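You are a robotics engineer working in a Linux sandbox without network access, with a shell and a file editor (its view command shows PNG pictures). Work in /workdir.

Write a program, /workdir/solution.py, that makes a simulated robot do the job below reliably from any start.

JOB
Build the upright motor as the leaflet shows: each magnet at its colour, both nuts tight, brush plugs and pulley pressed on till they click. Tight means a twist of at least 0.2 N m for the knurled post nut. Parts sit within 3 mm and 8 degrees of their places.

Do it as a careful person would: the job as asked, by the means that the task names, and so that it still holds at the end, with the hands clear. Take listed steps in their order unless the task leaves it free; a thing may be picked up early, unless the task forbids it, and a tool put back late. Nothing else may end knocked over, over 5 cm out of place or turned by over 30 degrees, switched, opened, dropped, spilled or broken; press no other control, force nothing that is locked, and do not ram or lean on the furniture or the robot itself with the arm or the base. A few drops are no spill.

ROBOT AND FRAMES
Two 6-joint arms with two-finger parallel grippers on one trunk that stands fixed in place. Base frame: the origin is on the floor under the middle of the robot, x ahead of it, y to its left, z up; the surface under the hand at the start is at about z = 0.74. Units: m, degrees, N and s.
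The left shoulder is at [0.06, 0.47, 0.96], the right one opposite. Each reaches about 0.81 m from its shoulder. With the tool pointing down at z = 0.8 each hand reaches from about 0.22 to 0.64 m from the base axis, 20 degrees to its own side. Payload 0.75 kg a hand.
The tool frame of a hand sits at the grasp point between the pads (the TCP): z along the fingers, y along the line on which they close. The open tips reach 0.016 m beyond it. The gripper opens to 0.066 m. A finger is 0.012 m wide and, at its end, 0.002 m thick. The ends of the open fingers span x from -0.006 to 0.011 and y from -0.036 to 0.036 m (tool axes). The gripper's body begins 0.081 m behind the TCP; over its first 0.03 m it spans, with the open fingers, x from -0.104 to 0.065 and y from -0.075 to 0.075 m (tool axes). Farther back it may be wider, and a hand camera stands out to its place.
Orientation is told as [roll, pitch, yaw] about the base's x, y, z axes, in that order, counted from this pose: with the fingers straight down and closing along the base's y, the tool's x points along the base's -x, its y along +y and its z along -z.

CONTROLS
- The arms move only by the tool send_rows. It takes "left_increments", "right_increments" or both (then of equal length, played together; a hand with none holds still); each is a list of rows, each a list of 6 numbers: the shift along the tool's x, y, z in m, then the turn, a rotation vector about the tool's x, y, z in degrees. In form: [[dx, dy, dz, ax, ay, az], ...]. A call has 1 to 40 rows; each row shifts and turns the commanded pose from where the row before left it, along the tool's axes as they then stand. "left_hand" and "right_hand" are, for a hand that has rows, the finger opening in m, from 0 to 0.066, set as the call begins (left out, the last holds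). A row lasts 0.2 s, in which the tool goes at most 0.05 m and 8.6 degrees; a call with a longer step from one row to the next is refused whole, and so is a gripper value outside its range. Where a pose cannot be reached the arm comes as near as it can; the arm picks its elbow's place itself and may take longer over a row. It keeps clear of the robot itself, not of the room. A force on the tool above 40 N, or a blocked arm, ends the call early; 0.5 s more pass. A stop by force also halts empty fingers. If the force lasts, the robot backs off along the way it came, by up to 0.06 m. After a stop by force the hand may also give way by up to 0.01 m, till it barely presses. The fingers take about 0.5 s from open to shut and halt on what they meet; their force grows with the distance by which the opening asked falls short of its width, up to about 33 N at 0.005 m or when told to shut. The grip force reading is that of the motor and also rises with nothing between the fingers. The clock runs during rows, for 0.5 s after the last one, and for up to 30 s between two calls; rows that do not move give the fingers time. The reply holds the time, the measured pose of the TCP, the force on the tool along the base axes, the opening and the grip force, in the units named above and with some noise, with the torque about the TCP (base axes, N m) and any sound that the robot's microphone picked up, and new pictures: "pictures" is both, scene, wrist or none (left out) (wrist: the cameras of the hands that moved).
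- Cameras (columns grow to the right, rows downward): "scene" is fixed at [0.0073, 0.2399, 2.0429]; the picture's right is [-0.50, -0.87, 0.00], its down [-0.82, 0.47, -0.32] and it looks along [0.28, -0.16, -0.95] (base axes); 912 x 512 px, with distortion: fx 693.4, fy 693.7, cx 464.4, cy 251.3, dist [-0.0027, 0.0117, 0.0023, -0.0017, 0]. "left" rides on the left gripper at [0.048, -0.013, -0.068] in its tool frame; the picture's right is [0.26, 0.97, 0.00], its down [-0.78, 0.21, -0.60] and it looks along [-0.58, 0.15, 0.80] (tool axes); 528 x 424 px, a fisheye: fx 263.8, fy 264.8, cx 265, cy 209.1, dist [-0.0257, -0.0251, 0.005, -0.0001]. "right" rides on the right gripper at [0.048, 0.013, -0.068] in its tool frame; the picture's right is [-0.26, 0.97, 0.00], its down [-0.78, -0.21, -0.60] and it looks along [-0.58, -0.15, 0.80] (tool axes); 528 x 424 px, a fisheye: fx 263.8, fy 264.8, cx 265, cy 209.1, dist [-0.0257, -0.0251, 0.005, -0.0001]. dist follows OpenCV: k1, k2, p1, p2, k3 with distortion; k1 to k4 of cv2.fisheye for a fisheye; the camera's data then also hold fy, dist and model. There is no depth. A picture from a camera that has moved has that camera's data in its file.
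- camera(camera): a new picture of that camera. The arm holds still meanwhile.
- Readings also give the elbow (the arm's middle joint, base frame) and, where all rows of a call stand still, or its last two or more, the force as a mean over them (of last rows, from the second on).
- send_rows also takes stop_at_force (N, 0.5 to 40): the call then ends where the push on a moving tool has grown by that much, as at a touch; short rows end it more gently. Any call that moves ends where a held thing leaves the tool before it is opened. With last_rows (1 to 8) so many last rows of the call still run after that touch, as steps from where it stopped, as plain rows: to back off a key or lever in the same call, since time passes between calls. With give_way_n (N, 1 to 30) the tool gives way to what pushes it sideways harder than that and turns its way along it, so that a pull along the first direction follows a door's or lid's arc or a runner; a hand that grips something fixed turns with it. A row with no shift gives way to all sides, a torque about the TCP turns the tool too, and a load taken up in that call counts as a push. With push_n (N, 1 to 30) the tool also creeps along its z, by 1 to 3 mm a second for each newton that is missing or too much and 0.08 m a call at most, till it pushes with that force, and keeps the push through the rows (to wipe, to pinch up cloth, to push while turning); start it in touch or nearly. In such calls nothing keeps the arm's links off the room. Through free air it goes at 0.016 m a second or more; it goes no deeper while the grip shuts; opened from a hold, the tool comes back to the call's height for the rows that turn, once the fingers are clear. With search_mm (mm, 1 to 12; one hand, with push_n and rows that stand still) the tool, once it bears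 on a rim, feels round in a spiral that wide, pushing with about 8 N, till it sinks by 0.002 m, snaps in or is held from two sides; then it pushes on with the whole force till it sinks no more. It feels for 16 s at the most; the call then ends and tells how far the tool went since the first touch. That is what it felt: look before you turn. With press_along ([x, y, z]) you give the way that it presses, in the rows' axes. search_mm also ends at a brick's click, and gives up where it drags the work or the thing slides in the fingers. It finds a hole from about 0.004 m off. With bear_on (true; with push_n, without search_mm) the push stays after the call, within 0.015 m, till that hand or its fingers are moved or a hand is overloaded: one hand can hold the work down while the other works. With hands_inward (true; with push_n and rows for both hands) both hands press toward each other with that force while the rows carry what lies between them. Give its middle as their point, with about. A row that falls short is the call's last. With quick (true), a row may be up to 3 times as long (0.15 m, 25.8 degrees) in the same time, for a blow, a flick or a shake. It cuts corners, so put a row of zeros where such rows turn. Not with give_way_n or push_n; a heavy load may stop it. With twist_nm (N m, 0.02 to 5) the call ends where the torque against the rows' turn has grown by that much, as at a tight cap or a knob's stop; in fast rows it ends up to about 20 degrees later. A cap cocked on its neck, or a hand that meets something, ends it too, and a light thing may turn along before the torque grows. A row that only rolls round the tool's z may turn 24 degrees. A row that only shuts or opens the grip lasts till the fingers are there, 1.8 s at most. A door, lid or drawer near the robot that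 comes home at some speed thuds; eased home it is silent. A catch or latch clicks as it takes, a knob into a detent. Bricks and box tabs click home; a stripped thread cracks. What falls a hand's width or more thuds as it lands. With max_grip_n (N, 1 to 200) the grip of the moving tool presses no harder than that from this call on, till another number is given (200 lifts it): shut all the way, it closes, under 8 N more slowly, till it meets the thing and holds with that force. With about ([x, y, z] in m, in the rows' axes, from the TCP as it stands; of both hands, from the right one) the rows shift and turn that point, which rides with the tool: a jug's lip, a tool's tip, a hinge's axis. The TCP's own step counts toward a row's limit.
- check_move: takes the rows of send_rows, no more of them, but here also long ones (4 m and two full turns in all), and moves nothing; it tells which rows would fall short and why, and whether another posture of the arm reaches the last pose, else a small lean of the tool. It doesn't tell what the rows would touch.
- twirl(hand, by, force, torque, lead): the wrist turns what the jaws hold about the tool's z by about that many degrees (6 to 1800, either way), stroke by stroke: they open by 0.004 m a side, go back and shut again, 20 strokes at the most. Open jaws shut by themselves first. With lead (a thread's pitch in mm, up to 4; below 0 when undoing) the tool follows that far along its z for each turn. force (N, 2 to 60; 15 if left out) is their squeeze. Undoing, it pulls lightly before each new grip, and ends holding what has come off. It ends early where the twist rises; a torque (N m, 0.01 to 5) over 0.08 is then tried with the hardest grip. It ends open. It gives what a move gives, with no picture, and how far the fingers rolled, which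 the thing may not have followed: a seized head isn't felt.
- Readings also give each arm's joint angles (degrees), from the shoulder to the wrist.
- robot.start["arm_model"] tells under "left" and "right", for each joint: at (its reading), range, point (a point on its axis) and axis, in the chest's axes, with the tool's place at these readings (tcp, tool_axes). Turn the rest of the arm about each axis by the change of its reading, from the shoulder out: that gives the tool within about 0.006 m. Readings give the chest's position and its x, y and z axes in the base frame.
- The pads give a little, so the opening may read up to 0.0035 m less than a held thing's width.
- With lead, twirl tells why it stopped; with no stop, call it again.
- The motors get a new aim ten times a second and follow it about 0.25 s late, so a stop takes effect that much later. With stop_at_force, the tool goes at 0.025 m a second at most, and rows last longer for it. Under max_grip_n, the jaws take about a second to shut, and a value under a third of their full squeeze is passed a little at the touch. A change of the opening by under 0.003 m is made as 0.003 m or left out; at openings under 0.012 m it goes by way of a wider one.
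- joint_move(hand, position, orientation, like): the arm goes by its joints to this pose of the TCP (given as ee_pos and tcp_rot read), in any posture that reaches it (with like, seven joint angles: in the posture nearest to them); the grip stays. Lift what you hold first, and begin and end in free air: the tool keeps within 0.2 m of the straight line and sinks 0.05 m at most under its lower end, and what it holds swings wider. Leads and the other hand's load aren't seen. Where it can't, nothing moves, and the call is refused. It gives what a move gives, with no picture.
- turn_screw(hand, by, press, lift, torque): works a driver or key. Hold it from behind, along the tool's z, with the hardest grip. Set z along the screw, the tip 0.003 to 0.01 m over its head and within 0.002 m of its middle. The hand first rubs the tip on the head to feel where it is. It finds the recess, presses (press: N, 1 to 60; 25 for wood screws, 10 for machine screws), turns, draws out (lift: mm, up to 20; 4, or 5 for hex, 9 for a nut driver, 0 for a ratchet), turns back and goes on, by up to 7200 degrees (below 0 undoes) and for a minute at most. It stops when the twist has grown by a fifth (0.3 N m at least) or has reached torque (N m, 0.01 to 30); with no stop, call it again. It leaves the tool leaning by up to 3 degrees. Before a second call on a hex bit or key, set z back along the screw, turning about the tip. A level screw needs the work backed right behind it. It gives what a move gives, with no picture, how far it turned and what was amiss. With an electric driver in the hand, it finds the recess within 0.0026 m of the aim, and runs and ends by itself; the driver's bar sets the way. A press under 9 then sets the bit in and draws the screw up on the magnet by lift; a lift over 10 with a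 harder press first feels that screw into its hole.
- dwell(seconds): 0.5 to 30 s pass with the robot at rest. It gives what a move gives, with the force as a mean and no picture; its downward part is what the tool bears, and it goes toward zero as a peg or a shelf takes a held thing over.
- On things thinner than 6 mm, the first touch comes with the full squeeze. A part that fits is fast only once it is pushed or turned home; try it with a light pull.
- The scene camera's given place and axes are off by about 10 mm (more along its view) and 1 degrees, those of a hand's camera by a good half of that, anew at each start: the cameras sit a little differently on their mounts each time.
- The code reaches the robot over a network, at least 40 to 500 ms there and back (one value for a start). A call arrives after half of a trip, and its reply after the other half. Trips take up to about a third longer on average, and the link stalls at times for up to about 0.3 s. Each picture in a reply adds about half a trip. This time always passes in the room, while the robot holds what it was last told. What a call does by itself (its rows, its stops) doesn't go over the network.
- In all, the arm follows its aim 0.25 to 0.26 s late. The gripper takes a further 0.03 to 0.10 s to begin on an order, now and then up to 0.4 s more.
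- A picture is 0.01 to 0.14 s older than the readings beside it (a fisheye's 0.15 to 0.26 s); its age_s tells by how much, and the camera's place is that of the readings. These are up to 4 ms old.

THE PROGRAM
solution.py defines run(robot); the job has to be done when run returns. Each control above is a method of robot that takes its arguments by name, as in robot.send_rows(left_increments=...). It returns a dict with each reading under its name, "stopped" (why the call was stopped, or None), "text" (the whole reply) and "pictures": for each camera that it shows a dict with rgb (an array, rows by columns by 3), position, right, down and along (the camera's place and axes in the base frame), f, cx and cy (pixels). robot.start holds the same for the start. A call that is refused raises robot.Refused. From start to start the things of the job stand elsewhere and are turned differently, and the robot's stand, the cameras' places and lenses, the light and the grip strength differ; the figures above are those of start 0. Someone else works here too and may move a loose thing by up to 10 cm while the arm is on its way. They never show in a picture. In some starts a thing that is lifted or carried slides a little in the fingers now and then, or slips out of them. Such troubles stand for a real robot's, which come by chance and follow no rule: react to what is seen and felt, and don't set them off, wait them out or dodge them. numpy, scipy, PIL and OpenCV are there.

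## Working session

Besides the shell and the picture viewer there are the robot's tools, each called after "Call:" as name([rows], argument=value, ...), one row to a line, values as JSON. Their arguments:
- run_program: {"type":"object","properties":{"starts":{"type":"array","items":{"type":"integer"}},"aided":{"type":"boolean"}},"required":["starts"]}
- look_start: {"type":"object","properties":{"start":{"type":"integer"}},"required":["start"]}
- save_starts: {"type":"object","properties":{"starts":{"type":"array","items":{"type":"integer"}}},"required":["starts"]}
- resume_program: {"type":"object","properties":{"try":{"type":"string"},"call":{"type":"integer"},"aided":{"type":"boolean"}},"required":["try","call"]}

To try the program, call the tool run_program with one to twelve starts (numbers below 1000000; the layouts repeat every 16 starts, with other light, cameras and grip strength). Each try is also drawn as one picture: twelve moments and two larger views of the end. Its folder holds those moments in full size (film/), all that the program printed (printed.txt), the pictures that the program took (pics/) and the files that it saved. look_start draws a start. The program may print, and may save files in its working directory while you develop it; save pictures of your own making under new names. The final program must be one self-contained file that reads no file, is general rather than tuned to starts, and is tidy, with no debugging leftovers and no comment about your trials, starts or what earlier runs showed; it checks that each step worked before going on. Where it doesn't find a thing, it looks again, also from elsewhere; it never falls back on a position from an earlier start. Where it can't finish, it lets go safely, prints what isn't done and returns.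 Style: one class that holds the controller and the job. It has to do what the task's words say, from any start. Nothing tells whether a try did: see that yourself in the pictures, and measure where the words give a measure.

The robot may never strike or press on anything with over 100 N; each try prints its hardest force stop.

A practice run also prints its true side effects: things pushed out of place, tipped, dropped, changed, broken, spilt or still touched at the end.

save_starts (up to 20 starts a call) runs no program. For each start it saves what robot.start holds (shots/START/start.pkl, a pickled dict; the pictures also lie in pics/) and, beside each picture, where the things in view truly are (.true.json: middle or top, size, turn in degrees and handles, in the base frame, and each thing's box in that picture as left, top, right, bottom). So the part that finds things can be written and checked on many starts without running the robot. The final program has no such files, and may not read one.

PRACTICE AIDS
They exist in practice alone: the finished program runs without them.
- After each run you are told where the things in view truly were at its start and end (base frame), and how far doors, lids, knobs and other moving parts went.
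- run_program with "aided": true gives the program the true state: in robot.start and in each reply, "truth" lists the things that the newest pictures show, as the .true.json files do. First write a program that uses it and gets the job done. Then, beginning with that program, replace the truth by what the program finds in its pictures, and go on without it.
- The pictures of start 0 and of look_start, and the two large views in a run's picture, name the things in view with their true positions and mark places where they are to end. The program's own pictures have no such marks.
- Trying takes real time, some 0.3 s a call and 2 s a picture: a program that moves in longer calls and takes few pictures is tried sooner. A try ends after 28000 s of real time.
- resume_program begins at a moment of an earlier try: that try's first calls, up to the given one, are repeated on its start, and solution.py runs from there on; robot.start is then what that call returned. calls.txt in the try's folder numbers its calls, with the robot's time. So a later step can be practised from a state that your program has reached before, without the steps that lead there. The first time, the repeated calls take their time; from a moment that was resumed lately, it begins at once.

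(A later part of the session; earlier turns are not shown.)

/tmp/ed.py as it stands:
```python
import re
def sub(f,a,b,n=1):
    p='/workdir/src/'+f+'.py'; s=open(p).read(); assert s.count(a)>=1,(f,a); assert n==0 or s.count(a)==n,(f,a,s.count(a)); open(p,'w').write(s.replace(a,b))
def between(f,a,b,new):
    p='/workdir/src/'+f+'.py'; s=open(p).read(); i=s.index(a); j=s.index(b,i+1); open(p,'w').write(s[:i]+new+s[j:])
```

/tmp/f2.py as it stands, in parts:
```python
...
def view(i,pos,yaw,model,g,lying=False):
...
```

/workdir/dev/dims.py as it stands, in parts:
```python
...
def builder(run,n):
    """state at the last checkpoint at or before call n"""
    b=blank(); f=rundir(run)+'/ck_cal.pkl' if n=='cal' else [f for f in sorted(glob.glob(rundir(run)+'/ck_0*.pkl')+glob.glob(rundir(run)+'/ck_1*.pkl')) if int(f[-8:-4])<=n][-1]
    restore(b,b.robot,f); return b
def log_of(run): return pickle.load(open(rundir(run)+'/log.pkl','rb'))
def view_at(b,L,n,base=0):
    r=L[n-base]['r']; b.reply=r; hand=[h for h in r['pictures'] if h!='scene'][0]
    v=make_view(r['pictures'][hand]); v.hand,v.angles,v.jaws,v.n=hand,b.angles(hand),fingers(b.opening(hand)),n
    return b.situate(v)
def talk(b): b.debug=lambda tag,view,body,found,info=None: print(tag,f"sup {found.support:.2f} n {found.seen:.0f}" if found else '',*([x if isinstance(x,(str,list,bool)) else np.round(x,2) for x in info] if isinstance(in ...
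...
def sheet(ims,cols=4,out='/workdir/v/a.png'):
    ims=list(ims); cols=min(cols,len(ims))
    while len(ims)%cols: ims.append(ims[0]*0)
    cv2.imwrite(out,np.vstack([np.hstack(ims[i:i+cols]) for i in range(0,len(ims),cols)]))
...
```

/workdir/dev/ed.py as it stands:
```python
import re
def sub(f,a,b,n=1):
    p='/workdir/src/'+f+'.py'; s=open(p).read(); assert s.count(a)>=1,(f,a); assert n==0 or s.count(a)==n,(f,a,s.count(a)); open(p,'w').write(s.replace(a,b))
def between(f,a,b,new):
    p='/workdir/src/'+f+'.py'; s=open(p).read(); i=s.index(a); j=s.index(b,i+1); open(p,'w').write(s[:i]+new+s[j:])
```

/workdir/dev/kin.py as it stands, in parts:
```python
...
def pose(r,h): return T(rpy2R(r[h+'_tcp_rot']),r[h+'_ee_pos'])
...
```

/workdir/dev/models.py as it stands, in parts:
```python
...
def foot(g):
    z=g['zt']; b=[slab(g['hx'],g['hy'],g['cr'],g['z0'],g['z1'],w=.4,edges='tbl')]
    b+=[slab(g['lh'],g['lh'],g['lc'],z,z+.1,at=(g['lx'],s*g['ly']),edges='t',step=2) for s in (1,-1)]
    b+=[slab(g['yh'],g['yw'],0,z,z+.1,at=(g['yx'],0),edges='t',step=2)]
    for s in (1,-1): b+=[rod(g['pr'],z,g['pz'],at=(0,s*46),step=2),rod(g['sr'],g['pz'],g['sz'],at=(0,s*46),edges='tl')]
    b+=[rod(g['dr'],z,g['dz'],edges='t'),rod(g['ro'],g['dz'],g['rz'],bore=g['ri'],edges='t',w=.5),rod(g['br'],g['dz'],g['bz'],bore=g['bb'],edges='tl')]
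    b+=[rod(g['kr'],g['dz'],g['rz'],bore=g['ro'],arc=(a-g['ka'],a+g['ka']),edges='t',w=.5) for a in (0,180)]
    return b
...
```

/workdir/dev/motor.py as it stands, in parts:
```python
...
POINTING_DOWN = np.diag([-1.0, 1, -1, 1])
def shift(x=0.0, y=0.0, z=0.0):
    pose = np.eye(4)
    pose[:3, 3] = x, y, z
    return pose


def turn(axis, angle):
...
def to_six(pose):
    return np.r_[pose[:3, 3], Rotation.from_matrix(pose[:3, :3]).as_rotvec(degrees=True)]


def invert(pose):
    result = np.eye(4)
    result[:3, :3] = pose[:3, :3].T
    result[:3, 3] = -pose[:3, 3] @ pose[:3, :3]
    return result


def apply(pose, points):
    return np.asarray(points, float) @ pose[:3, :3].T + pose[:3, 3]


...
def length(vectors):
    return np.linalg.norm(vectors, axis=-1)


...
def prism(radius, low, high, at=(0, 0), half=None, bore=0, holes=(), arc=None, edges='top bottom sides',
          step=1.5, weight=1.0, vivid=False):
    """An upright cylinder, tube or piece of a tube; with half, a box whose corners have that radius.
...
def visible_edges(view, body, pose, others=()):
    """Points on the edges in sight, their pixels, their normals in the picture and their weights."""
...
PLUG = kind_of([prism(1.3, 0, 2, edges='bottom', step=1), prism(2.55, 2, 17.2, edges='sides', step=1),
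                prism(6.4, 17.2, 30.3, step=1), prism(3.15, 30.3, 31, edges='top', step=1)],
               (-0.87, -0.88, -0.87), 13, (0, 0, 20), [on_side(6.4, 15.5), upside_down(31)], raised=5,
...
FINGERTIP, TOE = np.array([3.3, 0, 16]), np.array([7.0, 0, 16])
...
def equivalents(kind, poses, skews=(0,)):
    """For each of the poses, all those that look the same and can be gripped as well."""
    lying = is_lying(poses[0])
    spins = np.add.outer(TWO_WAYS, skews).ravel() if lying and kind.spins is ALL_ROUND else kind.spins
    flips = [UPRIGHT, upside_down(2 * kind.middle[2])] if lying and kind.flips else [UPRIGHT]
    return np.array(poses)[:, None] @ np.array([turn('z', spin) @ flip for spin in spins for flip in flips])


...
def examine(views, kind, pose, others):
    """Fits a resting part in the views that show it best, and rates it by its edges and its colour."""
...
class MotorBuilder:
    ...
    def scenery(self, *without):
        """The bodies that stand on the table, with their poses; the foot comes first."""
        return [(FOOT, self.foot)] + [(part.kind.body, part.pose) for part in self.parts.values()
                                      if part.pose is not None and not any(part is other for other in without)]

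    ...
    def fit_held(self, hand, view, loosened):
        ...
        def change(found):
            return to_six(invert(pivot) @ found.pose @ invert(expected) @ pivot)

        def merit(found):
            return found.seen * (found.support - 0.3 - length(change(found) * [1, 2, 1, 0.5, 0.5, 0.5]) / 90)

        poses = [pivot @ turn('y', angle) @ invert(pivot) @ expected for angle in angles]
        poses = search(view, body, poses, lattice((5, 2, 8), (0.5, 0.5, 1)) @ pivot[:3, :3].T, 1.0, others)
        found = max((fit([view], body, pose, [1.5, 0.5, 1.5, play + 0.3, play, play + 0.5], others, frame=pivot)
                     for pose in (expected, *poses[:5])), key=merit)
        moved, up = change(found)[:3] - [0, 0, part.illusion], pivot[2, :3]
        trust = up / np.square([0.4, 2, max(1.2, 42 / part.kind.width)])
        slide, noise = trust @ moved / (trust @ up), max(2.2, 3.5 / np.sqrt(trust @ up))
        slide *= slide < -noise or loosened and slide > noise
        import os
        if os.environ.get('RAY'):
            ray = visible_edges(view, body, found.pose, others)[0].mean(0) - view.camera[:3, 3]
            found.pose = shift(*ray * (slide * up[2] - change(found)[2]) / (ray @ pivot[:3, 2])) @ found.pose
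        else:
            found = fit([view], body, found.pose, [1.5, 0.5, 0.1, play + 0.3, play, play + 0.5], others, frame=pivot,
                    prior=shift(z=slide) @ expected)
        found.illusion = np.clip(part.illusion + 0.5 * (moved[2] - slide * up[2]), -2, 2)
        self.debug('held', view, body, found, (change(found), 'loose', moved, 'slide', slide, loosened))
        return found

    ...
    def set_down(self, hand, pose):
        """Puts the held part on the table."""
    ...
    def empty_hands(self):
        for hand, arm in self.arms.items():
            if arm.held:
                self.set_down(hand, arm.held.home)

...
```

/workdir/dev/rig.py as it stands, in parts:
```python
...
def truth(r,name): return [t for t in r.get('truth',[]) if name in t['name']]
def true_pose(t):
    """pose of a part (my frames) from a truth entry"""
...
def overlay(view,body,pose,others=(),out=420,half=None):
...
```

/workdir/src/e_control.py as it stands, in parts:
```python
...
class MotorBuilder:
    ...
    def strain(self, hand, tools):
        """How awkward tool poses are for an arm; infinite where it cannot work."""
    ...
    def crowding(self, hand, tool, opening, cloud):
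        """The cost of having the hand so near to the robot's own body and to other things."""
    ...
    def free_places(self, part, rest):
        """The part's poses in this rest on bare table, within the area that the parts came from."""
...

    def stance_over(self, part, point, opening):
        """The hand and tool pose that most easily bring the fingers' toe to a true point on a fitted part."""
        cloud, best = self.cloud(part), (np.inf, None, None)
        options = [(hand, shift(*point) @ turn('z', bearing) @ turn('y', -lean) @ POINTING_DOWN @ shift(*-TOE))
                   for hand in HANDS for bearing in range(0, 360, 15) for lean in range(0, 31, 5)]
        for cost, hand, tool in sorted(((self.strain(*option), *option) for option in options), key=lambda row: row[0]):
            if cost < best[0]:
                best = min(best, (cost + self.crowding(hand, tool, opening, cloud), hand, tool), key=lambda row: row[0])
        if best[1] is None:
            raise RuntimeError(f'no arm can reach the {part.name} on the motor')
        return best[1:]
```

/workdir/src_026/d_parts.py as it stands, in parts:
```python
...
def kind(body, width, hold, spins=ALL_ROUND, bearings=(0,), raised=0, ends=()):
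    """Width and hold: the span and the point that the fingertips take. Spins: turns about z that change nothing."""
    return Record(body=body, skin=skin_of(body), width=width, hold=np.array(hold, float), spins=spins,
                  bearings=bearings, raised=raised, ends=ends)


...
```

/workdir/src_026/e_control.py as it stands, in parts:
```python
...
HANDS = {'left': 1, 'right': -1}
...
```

```bash
cd /workdir && awk 'NR%2==1' /tmp/held_plug.txt | cut -c1-130; echo; awk 'NR%3==1' /tmp/held_plug1.txt | cut -c1-130; echo; cat /tmp/held_bridge1.txt | cut -c1-130
```

```text
031_start1 418 left plug  0.68 err [-1.7  2.5  0.7] tilt 90.3/90 yaw 0.0 moved [0.3 0.5 0. ]
031_start1 590 right plug S 0.55 err [ 0.5  0.1 -0.2] tilt 0.2/4 yaw 0.0 moved [ 0.  0. -0.]
031_start12 598 left plug  0.63 err [0.3 0.4 2.1] tilt 0.4/0 yaw 0.0 moved [-0.1  0.6  0.2]
031_start12 614 left plug S 0.64 err [ 1.2 -0.1  2.2] tilt 1.4/2 yaw 0.0 moved [ 0.2 -0.2 -0. ]
031_start12 668 right plug  0.84 err [-1.3 -1.9  0.6] tilt 89.8/90 yaw 0.0 moved [ 0.  -0.2  0.7]
031_start2 455 right plug  0.79 err [ 6.2 -0.8  0.8] tilt 89.0/89 yaw 0.0 moved [ 0.3 -0.2  0.9]
031_start2 461 right plug  0.69 err [-5.5  3.  -0.9] tilt 0.1/2 yaw 0.0 moved [-0.  -0.1 -0. ]
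031_start2 472 right plug S 0.78 err [-5.4  3.2  0.1] tilt 0.2/3 yaw 0.0 moved [0.4 0.1 0. ]
031_start2 485 right plug S 0.79 err [-5.4  2.8 -0.4] tilt 0.7/5 yaw 0.0 moved [ 0.2 -0.2 -0. ]
031_start2 497 right plug S 0.78 err [-5.2  2.9 -0.2] tilt 1.4/5 yaw 0.0 moved [-0.1 -0.2 -0. ]
031_start2 505 right plug S 0.86 err [ 4.7 -0.3  0.8] tilt 91.0/86 yaw 0.0 moved [-0.2  0.5 -0.4]
031_start2 541 right plug  0.68 err [-5.4  1.3  0.7] tilt 0.3/2 yaw 0.0 moved [-0.6 -0.1 -0. ]
031_start2 551 right plug S 0.58 err [-5.   0.6  0.6] tilt 4.4/2 yaw 0.0 moved [ 0.4 -0.6 -0. ]
031_start2 559 right plug S 0.63 err [-5.2  2.5  1.4] tilt 1.3/3 yaw 0.0 moved [-0.2 -0.4 -0.1]
031_start2 574 right plug S 0.67 err [-5.1  2.6  1.9] tilt 2.0/4 yaw 0.0 moved [0.3 0.2 0. ]
031_start2 593 right plug S 0.67 err [-5.2  2.   2.4] tilt 2.1/4 yaw 0.0 moved [-0.1 -0.6 -0.1]
031_start2 622 right plug  0.71 err [ 2.7 -0.5  0.1] tilt 89.0/89 yaw 0.0 moved [0.4 0.6 0.1]
031_start2 628 right plug  0.71 err [-4.5  1.8  3.6] tilt 0.2/1 yaw 0.0 moved [-0.1  0.   0. ]
031_start2 645 right plug S 0.81 err [-4.7  0.9  3.2] tilt 0.9/1 yaw 0.0 moved [ 0.1 -0.1  0.1]
031_start2 659 right plug S 0.75 err [-5.1  1.2  3.8] tilt 0.8/2 yaw 0.0 moved [-0.1  0.1  0.2]
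031_start2 678 right plug S 0.73 err [-5.1  0.9  2.8] tilt 0.6/1 yaw 0.0 moved [ 0.1 -0.   0. ]
031_start2 695 right plug S 0.77 err [ 2.5 -0.8  2. ] tilt 92.2/90 yaw 0.0 moved [-0.   0.1  0.2]
031_start2 716 right plug  0.54 err [-2.9  0.4  4.4] tilt 90.6/90 yaw 0.0 moved [0.4 0.2 0.5]
031_start2 849 right plug S 0.64 err [1.3 2.1 0.8] tilt 0.3/4 yaw 0.0 moved [ 0.2  0.2 -0.1]
033_start41 645 right plug  0.69 err [ 0.6 -2.2  1.3] tilt 89.2/89 yaw 0.0 moved [ 0.  -0.2  0.5]

031_start1 418 left plug  0.68 err [-1.7  2.5  0.7] tilt 90.3/90 yaw 0.0 moved [0.3 0.5 0.1]
031_start1 523 right plug S 0.95 err [-0.3 -0.3 -0.2] tilt 4.3/1 yaw 0.0 moved [ 0.1 -1.  -0.2]
031_start1 540 right plug S 0.95 err [-1.3  3.1  1.2] tilt 15.8/3 yaw 0.0 moved [-0.   0.1  0. ]
031_start1 554 right plug S 0.78 err [-0.9 -0.9 -3.8] tilt 71.1/87 yaw 0.0 moved [ 0.   0.4 -0.5]
031_start12 602 left plug  0.70 err [0.6 0.5 2.2] tilt 0.3/0 yaw 0.0 moved [-0. -0. -0.]
031_start12 650 right plug  0.66 err [ 2.2 -0.2 -1.7] tilt 89.5/89 yaw 0.0 moved [-0.  -0.  -0.1]
031_start2 455 right plug  0.84 err [ 6.3 -0.8  0.9] tilt 89.0/89 yaw 0.0 moved [ 0.3 -0.2  0.9]
031_start2 467 right plug S 0.89 err [-5.3  0.7 -1.5] tilt 7.9/2 yaw 0.0 moved [-0.1 -2.2 -0.4]
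031_start2 485 right plug S 0.90 err [-5.1  2.6 -0.5] tilt 1.2/5 yaw 0.0 moved [ 0.3 -0.1  0. ]
031_start2 500 right plug S 0.90 err [-5.5  3.  -0.5] tilt 1.8/5 yaw 0.0 moved [-0.4 -0.3 -0. ]
031_start2 541 right plug  0.73 err [-5.1  1.8  0.8] tilt 0.2/2 yaw 0.0 moved [-0.3  0.4  0.1]
031_start2 557 right plug S 0.89 err [-4.6  1.6  0.7] tilt 5.1/2 yaw 0.0 moved [-0.2 -0.2 -0. ]
031_start2 574 right plug S 0.90 err [-5.   2.3  1.9] tilt 1.5/4 yaw 0.0 moved [ 0.1  0.1 -0. ]
031_start2 604 right plug S 0.87 err [ 2.8 -0.4  1.1] tilt 88.9/85 yaw 0.0 moved [-0.1 -0.1 -0.4]
031_start2 628 right plug  0.71 err [-4.6  1.8  3.7] tilt 0.4/1 yaw 0.0 moved [-0.1  0.1  0.4]
031_start2 648 right plug S 0.76 err [-5.4  1.   3.7] tilt 1.0/1 yaw 0.0 moved [-0.2 -0.1 -0.1]
031_start2 678 right plug S 0.78 err [-5.   1.3  2.9] tilt 3.1/1 yaw 0.0 moved [0.1 0.4 0.1]
031_start2 714 right plug  0.71 err [-2.4 -0.   1.7] tilt 88.4/88 yaw 0.0 moved [-0.2  0.5 -0.1]
031_start2 756 right plug S 0.95 err [-0.8 -2.4  1.2] tilt 12.6/3 yaw 0.0 moved [-0.9 -3.7  0.4]
031_start2 778 right plug S 0.94 err [-0.7 -3.8  2.1] tilt 17.3/2 yaw 0.0 moved [-0.1 -0.2  0.1]
031_start2 827 right plug S 0.91 err [ 0.5 -0.4 -0.5] tilt 5.5/1 yaw 0.0 moved [ 0.2  0.5 -3.1]
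033_start18 643 right plug  0.95 err [-0.3 -1.   0.7] tilt 3.9/0 yaw 0.0 moved [-0.4 -0.7 -0. ]
125 mean [-0.9  0.4  0.6  0.9  0.   0.8] sd [2.5 1.5 1.4 4.  0.  0.1]

031_start0 196 bridge  0.91 err [ 0.6 -2.   0.1] tilt 1.3/1 yaw -0.1 moved [ 0.2 -0.4  0.2]
031_start0 204 bridge  0.91 err [-0.1 -2.7 -0.9] tilt 0.6/0 yaw 0.5 moved [ 0. -0.  0.]
031_start12 326 bridge  0.86 err [-0.2 -0.9 -2.1] tilt 0.9/1 yaw 0.1 moved [-0. -0. -0.]
033_start41 332 bridge  0.89 err [0.6 1.4 3.5] tilt 0.2/1 yaw -0.4 moved [ 0.3  0.6 -0.1]
033_start41 336 bridge  0.88 err [1.3 1.5 4.4] tilt 0.1/1 yaw -0.2 moved [-0.1 -0.   0. ]
033_start41 337 bridge  0.89 err [1.  1.6 3.6] tilt 0.2/1 yaw -0.2 moved [ 0. -0.  0.]
033_start41 339 bridge  0.68 err [-0.6  1.4  5.6] tilt 0.4/2 yaw 0.3 moved [-0.   0.2 -0. ]
033_start41 376 bridge S 0.89 err [-0.1  2.1  0.8] tilt 0.6/1 yaw 0.1 moved [ 0.   0.1 -0.1]
29 mean [ 0.1  0.3  0.8 -0.3  0.   0.9] sd [0.6 1.2 1.6 0.7 0.3 0.1]
```

```bash
cd /workdir && cat > /tmp/e1.py <<'EOF'
from ed import *
sub('d_parts','''prism(6.4, 17.2, 30.3, step=1), prism(3.15, 30.3, 31, edges='top', step=1)],''',
'''prism(6.4, 17.2, 29.8, edges='bottom sides', step=1), prism(float(__import__('os').environ.get('RT',6.1)), 29.8, 30.3, edges='top', step=1),
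                prism(3.15, 30.3, 31, edges='top', step=1)],''')
EOF
./py /tmp/e1.py && ./build && ls -d runs/031_start1* && for R in "" 1; do ( for T in 5.9 6.1 6.4; do echo == $R $T `V=1 RT=$T RAY=$R ./py dev/held.py plug 031_start1,033 2>&1 | tee /tmp/held_$T$R.txt | tail -1` ; grep -v 'tilt [89][0-9]' /tmp/held_$T$R.txt | grep -c 'tilt [1-7][0-9]\.' ; done ) > /tmp/o$R.txt & done; wait; cat /tmp/o.txt /tmp/o1.txt; paste <(cut -c1-85 /tmp/held_6.1.txt) <(cut -c27-85 /tmp/held_6.11.txt)
```

```text
runs/031_start1
runs/031_start12
runs/031_start13
== 5.9 66 mean [ 0.3 0.1 0.2 -0.2 0. 0.8] sd [0.7 0.7 0.8 0.9 0. 0.1]
0
== 6.1 66 mean [ 0.2 0.1 0.2 -0.3 0. 0.7] sd [0.7 0.8 0.8 1.3 0. 0.1]
0
== 6.4 66 mean [0.2 0.2 0.3 0. 0. 0.7] sd [0.7 0.7 0.8 1.6 0. 0.1]
0
== 1 5.9 66 mean [ 0.2 0.1 0.2 -0.2 0. 0.8] sd [0.6 0.7 0.8 0.8 0. 0.1]
0
== 1 6.1 66 mean [ 0.2 -0.1 0.2 -0.3 0. 0.8] sd [0.7 0.7 0.8 1.5 0. 0.1]
0
== 1 6.4 66 mean [-0. 0.1 0.3 1.1 0. 0.8] sd [0.8 1.2 1. 4.1 0. 0.1]
6
031_start1 418 left plug  0.78 err [-1.5  2.6  0.4] tilt 90.3/90 yaw 0.0 moved [ 0.5 	0.73 err [-1.5  2.6  0.5] tilt 90.3/90 yaw 0.0 moved [ 0.4 
031_start1 423 left plug  0.72 err [-0.3  1.3 -1.3] tilt 0.2/0 yaw 0.0 moved [-0.1 -0	0.82 err [-0.2  1.2 -1.4] tilt 0.2/0 yaw 0.0 moved [-0.1 -0
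031_start1 428 left plug  0.74 err [ 0.2  1.5 -1.3] tilt 0.4/0 yaw 0.0 moved [-0.   0	0.75 err [ 0.2  1.5 -1.3] tilt 0.4/0 yaw 0.0 moved [-0.1  0
031_start1 451 right plug  0.73 err [ 0.6 -0.9  0.5] tilt 89.6/89 yaw 0.0 moved [-0. 	 0.73 err [ 0.6 -0.9  0.5] tilt 89.6/89 yaw 0.0 moved [-0. 
031_start1 455 right plug  0.63 err [0.  0.4 0.5] tilt 0.2/0 yaw 0.0 moved [-0.4  0. 	 0.73 err [0.3 0.3 0.4] tilt 0.2/0 yaw 0.0 moved [-0.2 -0.2
031_start1 457 right plug  0.70 err [0.3 0.2 0.3] tilt 0.4/0 yaw 0.0 moved [-0. -0.  	 0.82 err [0.6 0.  0.2] tilt 0.4/0 yaw 0.0 moved [ 0. -0. -
031_start1 464 right plug S 0.67 err [-0.3  1.   0. ] tilt 1.7/1 yaw 0.0 moved [ 0.1 	S 0.85 err [-0.   0.5 -0.1] tilt 3.1/1 yaw 0.0 moved [ 0.2 
031_start1 468 right plug S 0.75 err [-0.5  0.5  0.2] tilt 1.9/3 yaw 0.0 moved [-0. -	S 0.89 err [-0.3  0.1  0. ] tilt 1.1/3 yaw 0.0 moved [-0.2 
031_start1 475 right plug S 0.64 err [0.  0.2 0.1] tilt 1.5/3 yaw 0.0 moved [ 0.1 -0.	S 0.89 err [ 0.1 -0.2  0. ] tilt 0.7/3 yaw 0.0 moved [-0.  
031_start1 478 right plug S 0.68 err [0.3 0.2 0.6] tilt 2.3/4 yaw 0.0 moved [-0. -0. 	S 0.90 err [ 0.4 -0.2  0.5] tilt 1.5/4 yaw 0.0 moved [-0. -
031_start1 485 right plug S 0.67 err [0.5 0.7 0.4] tilt 1.4/2 yaw 0.0 moved [ 0.  -0.	S 0.91 err [ 0.7 -0.   0.3] tilt 1.9/2 yaw 0.0 moved [ 0.2 
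031_start1 488 right plug S 0.62 err [0.4 0.7 0.3] tilt 2.4/3 yaw 0.0 moved [ 0.2 -0.	S 0.89 err [0.4 0.1 0.3] tilt 0.5/3 yaw 0.0 moved [ 0.1 -0.
031_start1 493 right plug S 0.77 err [ 0.9 -0.8  0.2] tilt 88.4/87 yaw 0.0 moved [-0.	S 0.82 err [ 0.9 -0.9  0.4] tilt 89.4/87 yaw 0.0 moved [-0.
031_start1 511 right plug  0.73 err [ 0.4 -0.3  0.5] tilt 90.2/90 yaw 0.0 moved [-0.1	 0.74 err [ 0.4 -0.3  0.5] tilt 90.2/90 yaw 0.0 moved [-0.1
031_start1 514 right plug  0.64 err [-0.5  0.6  0.7] tilt 0.2/0 yaw 0.0 moved [-0.3  	 0.70 err [-0.5  0.4  0.7] tilt 0.2/0 yaw 0.0 moved [-0.3  
031_start1 516 right plug  0.65 err [-0.8  0.9  0.2] tilt 0.4/1 yaw 0.0 moved [-0.  -	 0.77 err [-0.6  0.8  0.2] tilt 0.4/1 yaw 0.0 moved [ 0.1 -
031_start1 523 right plug S 0.69 err [-0.4  0.4 -0.1] tilt 1.9/1 yaw 0.0 moved [ 0.1 	S 0.91 err [-0.3 -0.1 -0.2] tilt 3.1/1 yaw 0.0 moved [ 0.  
031_start1 526 right plug S 0.68 err [-0.2  0.8  0.4] tilt 0.9/2 yaw 0.0 moved [-0.1 	S 0.82 err [-0.1  0.4  0.3] tilt 0.7/2 yaw 0.0 moved [-0.1 
031_start1 529 right plug S 0.71 err [-0.6  0.2  1. ] tilt 3.1/4 yaw 0.0 moved [-0.1 	S 0.85 err [-0.6 -0.5  0.9] tilt 2.9/4 yaw 0.0 moved [-0.2 
031_start1 536 right plug S 0.73 err [-0.4  0.1  0.7] tilt 2.1/3 yaw 0.0 moved [-0.  	S 0.95 err [-0.3 -0.5  0.6] tilt 2.8/3 yaw 0.0 moved [ 0.2 
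031_start1 540 right plug S 0.61 err [ 0.8 -0.4  0.1] tilt 0.5/3 yaw 0.0 moved [ 0.5 	S 0.85 err [ 0.8 -0.6  0.1] tilt 0.0/3 yaw 0.0 moved [ 0.3 
031_start1 546 right plug S 0.68 err [ 0.1  0.7 -0.2] tilt 0.7/3 yaw 0.0 moved [-0.2 	S 0.87 err [ 0.2  0.4 -0.2] tilt 0.4/3 yaw 0.0 moved [ 0.  
031_start1 549 right plug S 0.63 err [1.3 0.2 0.5] tilt 0.9/4 yaw 0.0 moved [ 0.4 -0.	S 0.80 err [1.1 0.2 0.6] tilt 0.9/4 yaw 0.0 moved [ 0.  -0.
031_start1 554 right plug S 0.79 err [ 1.3 -1.1  0.6] tilt 89.4/87 yaw 0.0 moved [-0.	S 0.81 err [ 1.2 -1.   0.5] tilt 88.9/87 yaw 0.0 moved [-0.
031_start1 568 right plug  0.75 err [ 0.1 -1.   0.3] tilt 89.7/91 yaw 0.0 moved [-0.1	 0.73 err [ 0.  -1.1  0.4] tilt 89.7/91 yaw 0.0 moved [-0.1
031_start1 571 right plug  0.62 err [0.1 0.6 0.3] tilt 0.2/1 yaw 0.0 moved [-0.3  0.4	 0.76 err [0.4 0.3 0.2] tilt 0.2/1 yaw 0.0 moved [-0.   0.2
031_start1 574 right plug  0.65 err [-0.7  1.2  0.1] tilt 0.5/1 yaw 0.0 moved [ 0. -0	 0.68 err [-0.6  1.   0. ] tilt 0.5/1 yaw 0.0 moved [-0.1  
031_start1 575 right plug  0.68 err [0.3 0.8 0.8] tilt 0.6/1 yaw 0.0 moved [ 0. -0. -	 0.71 err [0.4 0.6 0.7] tilt 0.6/1 yaw 0.0 moved [-0.  0.  
031_start1 582 right plug S 0.63 err [0.5 0.9 0.5] tilt 2.9/2 yaw 0.0 moved [ 0.4 -0.	S 0.83 err [0.5 0.3 0.4] tilt 5.4/2 yaw 0.0 moved [ 0.3 -1.
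031_start1 587 right plug S 0.71 err [ 1.  -0.4 -0.2] tilt 2.9/2 yaw 0.0 moved [ 0.6 	S 0.87 err [ 0.4 -0.3 -0.1] tilt 1.4/2 yaw 0.0 moved [-0.1 
031_start1 590 right plug S 0.70 err [ 1.3 -0.5 -0.4] tilt 2.8/4 yaw 0.0 moved [ 0.2 	S 0.83 err [ 0.4 -0.3 -0.3] tilt 1.5/4 yaw 0.0 moved [-0.  
031_start1 596 right plug S 0.65 err [ 0.7 -0.5 -0.3] tilt 1.2/4 yaw 0.0 moved [-0.3 	S 0.87 err [ 0.2 -0.5 -0.2] tilt 2.1/4 yaw 0.0 moved [ 0.2 
031_start1 602 right plug S 0.72 err [ 0.9  0.1 -0.7] tilt 0.9/5 yaw 0.0 moved [ 0.  	S 0.89 err [ 0.6  0.2 -0.6] tilt 1.1/5 yaw 0.0 moved [ 0.1 
031_start1 610 right plug S 0.74 err [ 1.   0.3 -0.1] tilt 0.4/4 yaw 0.0 moved [-0.3 	S 0.92 err [ 0.7  0.2 -0. ] tilt 1.0/4 yaw 0.0 moved [-0.1 
031_start1 613 right plug S 0.71 err [ 0.7  0.2 -0.4] tilt 1.3/4 yaw 0.0 moved [ 0.1 	S 0.88 err [ 0.2  0.1 -0.2] tilt 0.9/4 yaw 0.0 moved [-0.1 
031_start12 574 left plug  0.73 err [ 0.6  0.1 -0.1] tilt 91.5/91 yaw 0.0 moved [ 0.4	 0.73 err [ 0.6  0.1 -0.1] tilt 91.5/91 yaw 0.0 moved [ 0.4
031_start12 577 left plug  0.80 err [-0.4  0.5 -0.3] tilt 89.8/89 yaw 0.0 moved [-0. 	 0.79 err [-0.4  0.5 -0.2] tilt 89.8/89 yaw 0.0 moved [-0. 
031_start12 593 left plug  0.76 err [-1.  -0.7 -0.5] tilt 90.2/90 yaw 0.0 moved [-0. 	 0.73 err [-1.  -0.7 -0.5] tilt 90.2/90 yaw 0.0 moved [-0. 
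031_start12 598 left plug  0.67 err [0.2 0.2 2. ] tilt 0.3/0 yaw 0.0 moved [-0.2  0.4	 0.84 err [ 0.2 -0.1  1.9] tilt 0.4/0 yaw 0.0 moved [-0.2  
031_start12 602 left plug  0.61 err [0.8 0.8 2.2] tilt 0.2/0 yaw 0.0 moved [0. 0. 0.]	 0.79 err [0.8 0.5 2.1] tilt 0.3/0 yaw 0.0 moved [ 0. -0. -
031_start12 604 left plug  0.65 err [0.2 0.5 1.4] tilt 0.6/1 yaw 0.0 moved [ 0. -0. -	 0.84 err [0.2 0.3 1.4] tilt 0.6/1 yaw 0.0 moved [-0.  0.  
031_start12 611 left plug S 0.57 err [1.  0.5 1.7] tilt 1.9/1 yaw 0.0 moved [ 0.2 -0.	S 0.91 err [ 1.  -0.4  1.7] tilt 4.5/1 yaw 0.0 moved [ 0.2 
031_start12 614 left plug S 0.59 err [1.  0.1 2.1] tilt 0.7/2 yaw 0.0 moved [ 0. -0. 	S 0.91 err [ 1.  -0.8  2.1] tilt 2.4/2 yaw 0.0 moved [-0. -
031_start12 621 left plug S 0.66 err [1.  0.1 1.4] tilt 0.7/1 yaw 0.0 moved [-0.1 -0.	S 0.92 err [ 1.1 -0.8  1.4] tilt 2.2/1 yaw 0.0 moved [-0.  
031_start12 626 left plug S 0.59 err [ 1.3 -0.4  1.8] tilt 1.5/3 yaw 0.0 moved [ 0.2 	S 0.92 err [ 1.4 -1.1  1.8] tilt 1.2/3 yaw 0.0 moved [ 0.2 
031_start12 647 right plug  0.69 err [0.9 0.9 0.5] tilt 90.6/90 yaw 0.0 moved [0.2 0.	  0.66 err [0.9 0.9 0.4] tilt 90.6/90 yaw 0.0 moved [0.2 0.
031_start12 650 right plug  0.68 err [ 2.2 -0.2 -1.6] tilt 89.5/89 yaw 0.0 moved [-0.	  0.69 err [ 2.2 -0.2 -1.6] tilt 89.5/89 yaw 0.0 moved [-0.
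031_start12 668 right plug  0.67 err [-1.2 -2.   0.2] tilt 89.8/90 yaw 0.0 moved [ 0.	  0.71 err [-1.2 -2.   0.5] tilt 89.8/90 yaw 0.0 moved [ 0.
031_start12 673 right plug  0.74 err [ 0.3  0.1 -1. ] tilt 0.4/0 yaw 0.0 moved [-0.  	  0.85 err [ 0.4  0.1 -1. ] tilt 0.4/0 yaw 0.0 moved [ 0.1 
031_start12 674 right plug  0.75 err [ 0.3  0.2 -1.6] tilt 0.4/0 yaw 0.0 moved [-0. -	  0.85 err [ 0.4  0.2 -1.6] tilt 0.3/0 yaw 0.0 moved [ 0.  
033_start18 589 left plug  0.83 err [-1.7 -0.2  0.5] tilt 88.6/89 yaw 0.0 moved [0.7 	 0.87 err [-1.7 -0.2  0.5] tilt 88.7/89 yaw 0.0 moved [0.7 
033_start18 592 left plug  0.79 err [-0.1  0.6  1.4] tilt 90.6/91 yaw 0.0 moved [-0. 	 0.80 err [-0.1  0.7  1.4] tilt 90.6/91 yaw 0.0 moved [-0. 
033_start18 610 left plug  0.72 err [-0.5 -1.1  0.1] tilt 90.1/90 yaw 0.0 moved [ 0. 	 0.71 err [-0.5 -1.1  0.1] tilt 90.1/90 yaw 0.0 moved [ 0. 
033_start18 615 left plug  0.70 err [ 0.5 -0.3  0.2] tilt 0.5/0 yaw 0.0 moved [-0.4 -	 0.74 err [ 0.7 -0.2  0.2] tilt 0.5/0 yaw 0.0 moved [-0.2  
033_start18 617 left plug  0.72 err [-0.  -0.8  0. ] tilt 0.3/0 yaw 0.0 moved [ 0.  -	 0.73 err [ 0.  -0.8  0. ] tilt 0.3/0 yaw 0.0 moved [-0.1 -
033_start18 639 right plug  0.78 err [-0.1 -0.1 -0.5] tilt 89.4/89 yaw 0.0 moved [-0.	  0.80 err [-0.1 -0.1 -0.5] tilt 89.4/89 yaw 0.0 moved [-0.
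033_start18 643 right plug  0.72 err [-0.2  0.1  0.8] tilt 0.2/0 yaw 0.0 moved [-0.3 	  0.87 err [-0.  -0.1  0.8] tilt 0.1/0 yaw 0.0 moved [-0.1 
033_start18 645 right plug  0.68 err [-0.2  0.1  0.6] tilt 0.3/1 yaw 0.0 moved [-0.1 	  0.82 err [ 0.1 -0.1  0.6] tilt 0.4/1 yaw 0.0 moved [0. 0.
033_start41 601 left plug  0.68 err [-0.4  0.4 -0.7] tilt 90.2/90 yaw 0.0 moved [ 0.2	 0.67 err [-0.4  0.4 -0.8] tilt 90.2/90 yaw 0.0 moved [ 0.2
033_start41 605 left plug  0.66 err [0.1 0.5 0.1] tilt 0.3/0 yaw 0.0 moved [-0.2  0. 	 0.82 err [0.  0.5 0.1] tilt 0.2/0 yaw 0.0 moved [-0.2 -0.1
033_start41 607 left plug  0.65 err [-0.7  0.2  0.2] tilt 0.3/0 yaw 0.0 moved [-0.1  	 0.85 err [-0.9  0.2  0.2] tilt 0.3/0 yaw 0.0 moved [-0.1  
033_start41 626 right plug  0.79 err [-0.   0.6  0.2] tilt 91.5/92 yaw 0.0 moved [-0.	  0.80 err [0.  0.6 0.2] tilt 91.5/92 yaw 0.0 moved [-0.5 -
033_start41 629 right plug  0.82 err [0.3 0.1 0.4] tilt 89.5/90 yaw 0.0 moved [ 0. -0	  0.79 err [0.3 0.1 0.4] tilt 89.5/90 yaw 0.0 moved [ 0.  -
033_start41 645 right plug  0.84 err [ 0.5 -2.1  1.4] tilt 91.4/89 yaw 0.0 moved [-0.	  0.73 err [ 0.7 -2.1  0.9] tilt 89.2/89 yaw 0.0 moved [ 0.
033_start41 650 right plug  0.75 err [ 0.6 -0.  -0.7] tilt 2.2/1 yaw 0.0 moved [-0.  	  0.66 err [ 0.4 -0.5 -0.6] tilt 0.5/1 yaw 0.0 moved [-0.  
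033_start41 652 right plug  0.76 err [ 0.7 -0.1 -0.9] tilt 2.4/1 yaw 0.0 moved [ 0.1 	  0.66 err [ 0.5 -0.6 -0.8] tilt 0.2/1 yaw 0.0 moved [ 0.  
66 mean [ 0.2  0.1  0.2 -0.3  0.   0.7] sd [0.7 0.8 0.8 1.3 0.  0.1]	.3  0.   0.8] sd [0.7 0.7 0.8 1.5 0.  0.1]
```

```bash
cd /workdir && cat > /tmp/e1.py <<'EOF'
from ed import *
sub('d_parts',"float(__import__('os').environ.get('RT',6.1))",'5.9')
between('f_seeing','        import os\n','        found.illusion','''        if found.seen:
            ray = visible_edges(view, body, found.pose, others)[0].mean(0) - view.camera[:3, 3]
            found.pose = shift(*ray * (slide * up[2] - change(found)[2]) / (ray @ pivot[:3, 2])) @ found.pose
''')
sub('f_seeing','max(1.2, 42 / part.kind.width)','max(0.8, 42 / np.ptp(part.kind.skin[:, 0]))')
EOF
./py /tmp/e1.py && ./build && cat dev/respot.py; cat > /tmp/t.py <<'EOF'
from dims import *
run='033_start8'; L=log_of(run); b=builder(run,182); talk(b)
for p in b.parts.values(): p.mouths=None
ns=[n for n in range(183,193) if L[n]['r'].get('pictures')]
views=[view_at(b,L,n) for n in ns]; print(ns, truth(L[192]['r'],'blue'))
part=b.parts['blue magnet']; near=part.last_seen[:2,3]
t=truth(L[192]['r'],'blue')[0]
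ft=truth(L[192]['r'],'foot') or truth(L[170]['r'],'foot'); C=b.foot@invert(true_pose(ft[-1])); at=apply(C,np.array(t['centre'])*1e3); print(at)
ims=[]
for rest in part.kind.rests[1:]:
    res=[examine(views,part.kind,shift(*at[:2],b.table)@turn('z',y)@shift(*-apply(rest,part.kind.middle)*[1,1,0])@rest,b.scenery()) for y in range(0,360,10)]
    f=max(res,key=lambda f:f.merit); print(f.support,f.merit,apply(f.pose,part.kind.middle)-at)
    ims+=[overlay(v,part.kind.body,f.pose,out=360) for v in views]
sheet(ims)
EOF
./py /tmp/t.py
```

```text
from dims import *
import time
run=sys.argv[1]; L=log_of(run); ims=[]
for n in map(int,sys.argv[2:]):
    b=builder(run,n); v=view_at(b,L,n); body,others=b.motor(); t=time.time()
    riders=[(r,invert(b.foot)@p) for r,p in others if length(p[:2,3]-b.foot[:2,3])<50]
    f=spot_motor(v,body,b.table,riders); print(n,len(riders),round(f.support,2),round(f.seen),f.pose[:3,3],heading(f.pose[:2,0]),[(t['centre'],t['yaw']) for t in L[n]['r'].get('truth',[]) if 'foot' in t['name']],round(time.time()-t,1))
    ims.append(overlay(v,body,f.pose,out=380))
sheet(ims)
[186, 188, 190, 192] [{'name': 'blue magnet', 'centre': [0.26, 0.081, 0.746], 'size': [0.012, 0.037, 0.039], 'yaw': -49.0, 'tilt': 90, 'foot_top_z': [0.736, 0.755]}, {'name': 'blue mailer right inner wall', 'centre': [0.377, 0.286, 0.741], 'handles': [[0.377, 0.263, 0.741]], 'moves': 'turns', 'axis': [-1.0, 0.0, 0.0], 'pivot': [0.377, 0.317, 0.741], 'now': 0.0, 'shut_open': [90.0, 0.0]}, {'name': 'blue mailer right front ear', 'centre': [0.285, 0.363, 0.741], 'handles': [[0.289, 0.341, 0.741]], 'moves': 'turns', 'axis': [-1.0, 0.0, 0.0], 'pivot': [0.283, 0.39, 0.741], 'now': -0.0, 'shut_open': [90.0, 0.0]}, {'name': 'blue mailer right wall top', 'centre': [0.377, 0.32, 0.741], 'moves':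 'turns', 'axis': [-1.0, 0.0, 0.0], 'pivot': [0.377, 0.324, 0.741], 'now': 0.0, 'shut_open': [90.0, 0.0]}, {'name': 'blue mailer right outer wall', 'centre': [0.377, 0.355, 0.741], 'moves': 'turns', 'axis': [-1.0, 0.0, 0.0], 'pivot': [0.377, 0.387, 0.741], 'now': 0.0, 'shut_open': [90.0, 0.0]}]
[262.79  82.6  745.06]
0.49272464368421776 0.28054418330085207 [ 0.39 -0.17  0.13]
0.5796841584153458 0.3424409944292426 [ 0.39 -0.16  0.46]
```

View /workdir/v/a.png

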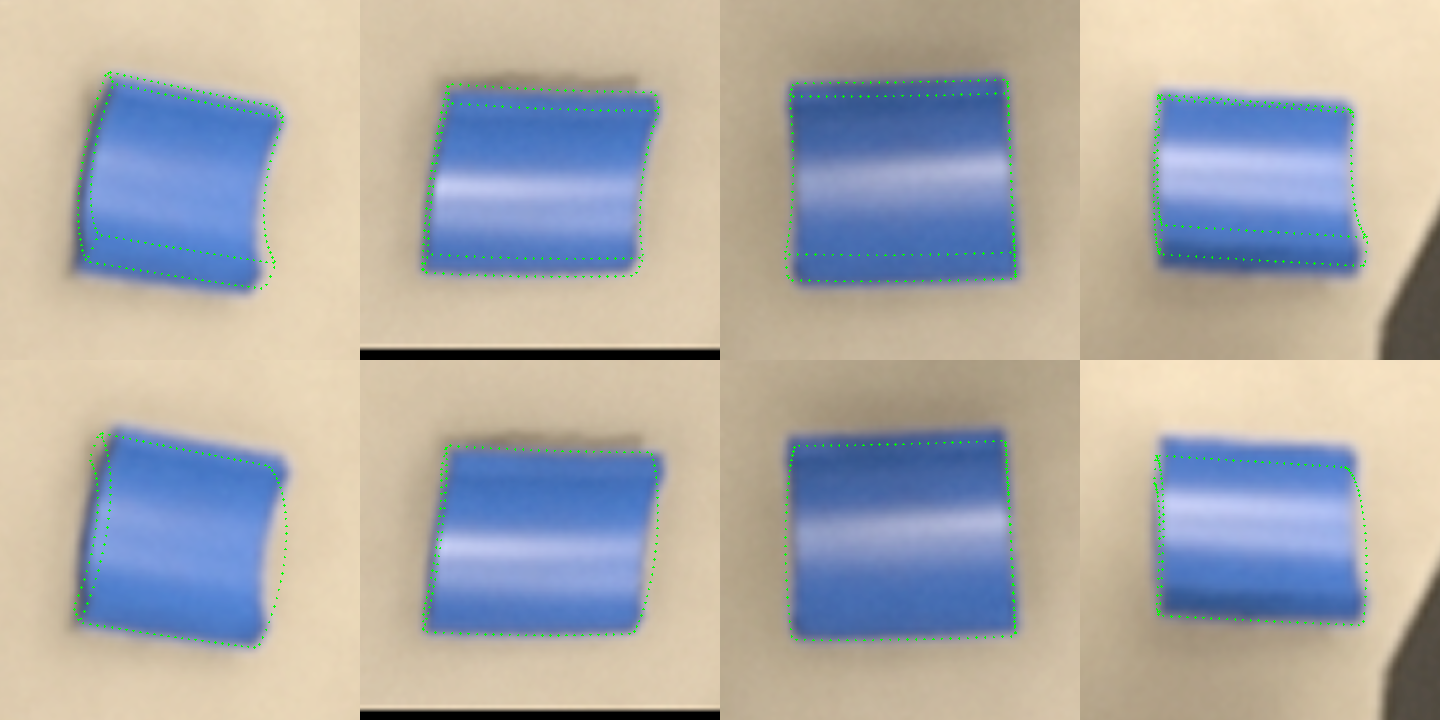

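```bash
cd /workdir && for d in runs/028* runs/03*; do echo "$(basename $d): $(grep -c DONE $d/debug.txt) done; $(grep MISHAP $d/debug.txt | sed 's/MISHAP the //' | cut -c1-60 | head -7 | tr '\n' '|')"; done; ls runs/034_start27; cat runs/033_start41/printed.txt | head -30
```

```text
028_start0: 1 done; 130 red magnet does not go in|140 red magnet is not where it was|149 MISHAP no arm can take the red magnet to its place|149 MISHAP no arm can take the red magnet to its place|149 MISHAP no arm can take the red magnet to its place|149 MISHAP no arm can take the red magnet to its place|
028_start1: 1 done; 127 red magnet is not between the fingers any more|189 red magnet is nowhere to be seen|242 red magnet is nowhere to be seen|268 motor foot is not seen in one place from all sides|292 motor foot is not seen in one place from all sides|316 motor foot is not seen in one place from all sides|
028_start13: 1 done; 115 red magnet is not between the fingers any more|124 MISHAP no arm can take the red magnet to its place|124 MISHAP no arm can take the red magnet to its place|124 MISHAP no arm can take the red magnet to its place|124 MISHAP no arm can take the red magnet to its place|124 MISHAP no arm can take the red magnet to its place|
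028_start19: 11 done; 438 left nut was out of sight|507 right nut is not where it was|
030_start0: 0 done; 
030_start1: 3 done; 200 armature does not go in|212 armature is not where it was|314 armature does not go in|412 armature does not go in|506 armature does not go in|531 armature is not between the fingers any more|
030_start10: 9 done; 475 right plug was not gripped well|518 right plug was not gripped well|544 right plug was not gripped well|559 right plug is not where it was|574 right plug is not where it was|589 right plug is not where it was|
030_start12: 5 done; 218 MISHAP no arm can take the bridge to its place|218 MISHAP no arm can take the bridge to its place|218 MISHAP no arm can take the bridge to its place|218 MISHAP no arm can take the bridge to its place|218 MISHAP no arm can take the bridge to its place|218 MISHAP no arm can take the bridge to its place|
030_start13: 0 done; 
030_start2: 0 done; 
030_start5: 11 done; 48 ring is not where it was|
030_start8: 1 done; 110 red magnet is not between the fingers any more|166 red magnet is nowhere to be seen|219 red magnet is not where it was|274 red magnet is nowhere to be seen|325 red magnet is not where it was|380 red magnet is nowhere to be seen|
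031_start0: 7 done; 385 motor foot is not where it was|421 motor foot is nowhere to be seen|455 motor foot is nowhere to be seen|489 motor foot is nowhere to be seen|523 motor foot is nowhere to be seen|557 motor foot is nowhere to be seen|
031_start1: 11 done; 491 right plug does not go in|552 right plug does not go in|
031_start12: 11 done; 214 bridge was not gripped well|236 bridge was not gripped well|258 bridge was not gripped well|280 bridge was not gripped well|301 bridge was not gripped well|
031_start13: 1 done; 63 ring cannot be made out between the fingers|90 ring cannot be made out between the fingers|186 red magnet is not between the fingers any more|247 red magnet is nowhere to be seen|298 red magnet is nowhere to be seen|349 red magnet is nowhere to be seen|401 red magnet is nowhere to be seen|
031_start2: 9 done; 503 right plug does not go in|512 parts block is not where it was|602 right plug does not go in|693 right plug does not go in|786 right plug does not go in|853 left arm was stopped in row 5 (left hand): the force on |
031_start8: 2 done; 162 blue magnet is not between the fingers any more|217 blue magnet is nowhere to be seen|264 blue magnet is nowhere to be seen|311 blue magnet is nowhere to be seen|358 blue magnet is nowhere to be seen|405 blue magnet is nowhere to be seen|
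032_start13:  done; 
033_start13: 1 done; 100 red magnet has turned between the fingers|154 red magnet has turned between the fingers|222 red magnet stands 5 mm above its seat|242 red magnet cannot be made out between the fingers|255 red magnet is not where it was|316 red magnet is nowhere to be seen|
033_start16: 1 done; 113 red magnet has turned between the fingers|189 red magnet is not on its seat|244 red magnet is nowhere to be seen|291 red magnet is nowhere to be seen|338 red magnet is nowhere to be seen|385 red magnet is nowhere to be seen|
033_start18: 11 done; 113 red magnet has turned between the fingers|190 red magnet has turned between the fingers|248 red magnet has turned between the fingers|
033_start27: 1 done; 98 red magnet is not between the fingers any more|154 red magnet is nowhere to be seen|201 red magnet is nowhere to be seen|251 red magnet is not where it was|305 red magnet is nowhere to be seen|352 red magnet is nowhere to be seen|
033_start41: 11 done; 163 blue magnet has turned between the fingers|337 bridge cannot be made out between the fingers|
033_start8: 2 done; 170 blue magnet has turned between the fingers|182 blue magnet is not where it was|239 blue magnet is nowhere to be seen|286 blue magnet is nowhere to be seen|333 blue magnet is nowhere to be seen|380 blue magnet is nowhere to be seen|
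034_start13: 3 done; 
034_start16: 3 done; 
034_start17: 3 done; 
034_start27: 3 done; 
034_start3: 3 done; 
034_start8: 3 done; 
calls.txt
cases
ck_0046.pkl
ck_0069.pkl
ck_0115.pkl
ck_0148.pkl
dbg
debug.txt
film
film.png
log.pkl
pics
printed.txt
solution.py
blue magnet: the blue magnet has turned between the fingers
bridge: the bridge cannot be made out between the fingers
The motor is built.
time 2129.1 calls 697grep: runs/032_start13/debug.txt: No such file or directory
grep: runs/032_start13/debug.txt: No such file or directory
```

```bash
cd /workdir && cat > /tmp/e1.py <<'EOF'
from ed import *
s=open('/workdir/src/e_control.py').read(); i=s.index('    def stance_over(')
s=s[:i]+'''    def easiest(self, hand, tools, part, opening, costs=0):
        """The least cost of strain and crowding among tool poses at a part, and the number of that pose."""
        cloud, best = self.cloud(part), (np.inf, 0)
        costs = costs + np.maximum(self.strain(hand, tools), self.strain(hand, shift(z=25) @ tools))
        for i in np.argsort(costs):
            if costs[i] < best[0]:
                best = min(best, (costs[i] + self.crowding(hand, tools[i], opening, cloud), i))
        return best

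    def stance_over(self, part, point, opening):
        """The hand and tool pose that most easily bring the fingers' toe to a true point on a fitted part."""
        tools = np.array([shift(*point) @ turn('z', bearing) @ turn('y', -lean) @ POINTING_DOWN @ shift(*-TOE)
                          for bearing in range(0, 360, 15) for lean in range(0, 31, 5)])
        (cost, i), hand = min((self.easiest(hand, tools, part, opening), hand) for hand in HANDS)
        if cost == np.inf:
            raise RuntimeError(f'no arm can reach the {part.name} on the motor')
        return hand, tools[i]

    def place_for(self, hand):
        """Where to put the held part down: as near to where it came from as the present grip allows."""
        part = self.arms[hand].held
        rest = min(part.kind.rests, key=lambda pose: length(pose[2, :3] - part.home[2, :3]))
        poses = equivalents(part.kind, [part.home, *self.free_places(part, rest)]).reshape(-1, 4, 4)
        detours = np.minimum(length(poses[:, :2, 3] - part.home[:2, 3]) / 30, 2)
        return poses[self.easiest(hand, poses @ part.grip, part, part.width + 8, detours)[1]]
'''
open('/workdir/src/e_control.py','w').write(s)
sub('g_handling','self.set_down(hand, arm.held.home)','self.set_down(hand, self.place_for(hand))')
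EOF
./py /tmp/e1.py && ./build && cat > /tmp/t.py <<'EOF'
from dims import *
import time
for run,n in (('033_start8',170),('033_start41',163),('033_start41',337),('031_start1',491),('031_start13',63),('033_start18',113)):
    b=builder(run,n); L=log_of(run); b.reply=L[n]['r']; del L
    h=[h for h in HANDS if b.arms[h].held][0]; p=b.arms[h].held; t=time.time(); M=b.place_for(h)
    print(run,p.name,to_six(invert(p.home)@M),b.strain(h,p.home@p.grip),b.strain(h,M@p.grip),time.time()-t)
EOF
./py /tmp/t.py; ./py dev/fake.py 6 | tail -4; cp dev/wrapper.py solution.py
```

```text
033_start8 blue magnet [181.96 221.55   0.3   -0.    -0.    -1.96] inf 0.04027829454272759 0.020667076110839844
033_start41 blue magnet [0. 0. 0. 0. 0. 0.] 0.3563282496581576 0.3563282496581576 0.014841318130493164
033_start41 bridge [ 219.52  136.35    0.53   -0.01    0.   -129.79] 3.7203592655806306 1.5002805239537054 0.010606050491333008
031_start1 right plug [0. 0. 0. 0. 0. 0.] 4.8996270139685425 4.8996270139685425 0.008713483810424805
031_start13 ring [0. 0. 0. 0. 0. 0.] 0.03397910642555411 0.03397910642555411 0.007881641387939453
033_start18 red magnet [0. 0. 0. 0. 0. 0.] 0.2481952383468428 0.2481952383468428 0.010355234146118164
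The motor is built.
time 947.0000000000018 calls 383
calls 382 time 947 /tmp/tmph69fvn91
```

```bash
cd /workdir && sed -i 's|detours = np.minimum(length(poses\[:, :2, 3\] - part.home\[:2, 3\]) / 30, 2)|detours = length(poses[:, :2, 3] - part.home[:2, 3]) / 30|' src/e_control.py && ./build && ./py /tmp/t.py | head -3
```

```text
033_start8 blue magnet [61.9  85.67  0.29 -0.   -0.   18.04] inf 0.04182543364259195 0.019550561904907227
033_start41 blue magnet [0. 0. 0. 0. 0. 0.] 0.3563282496581576 0.3563282496581576 0.014835596084594727
033_start41 bridge [0. 0. 0. 0. 0. 0.] 3.7203592655806306 3.7203592655806306 0.013830423355102539
```

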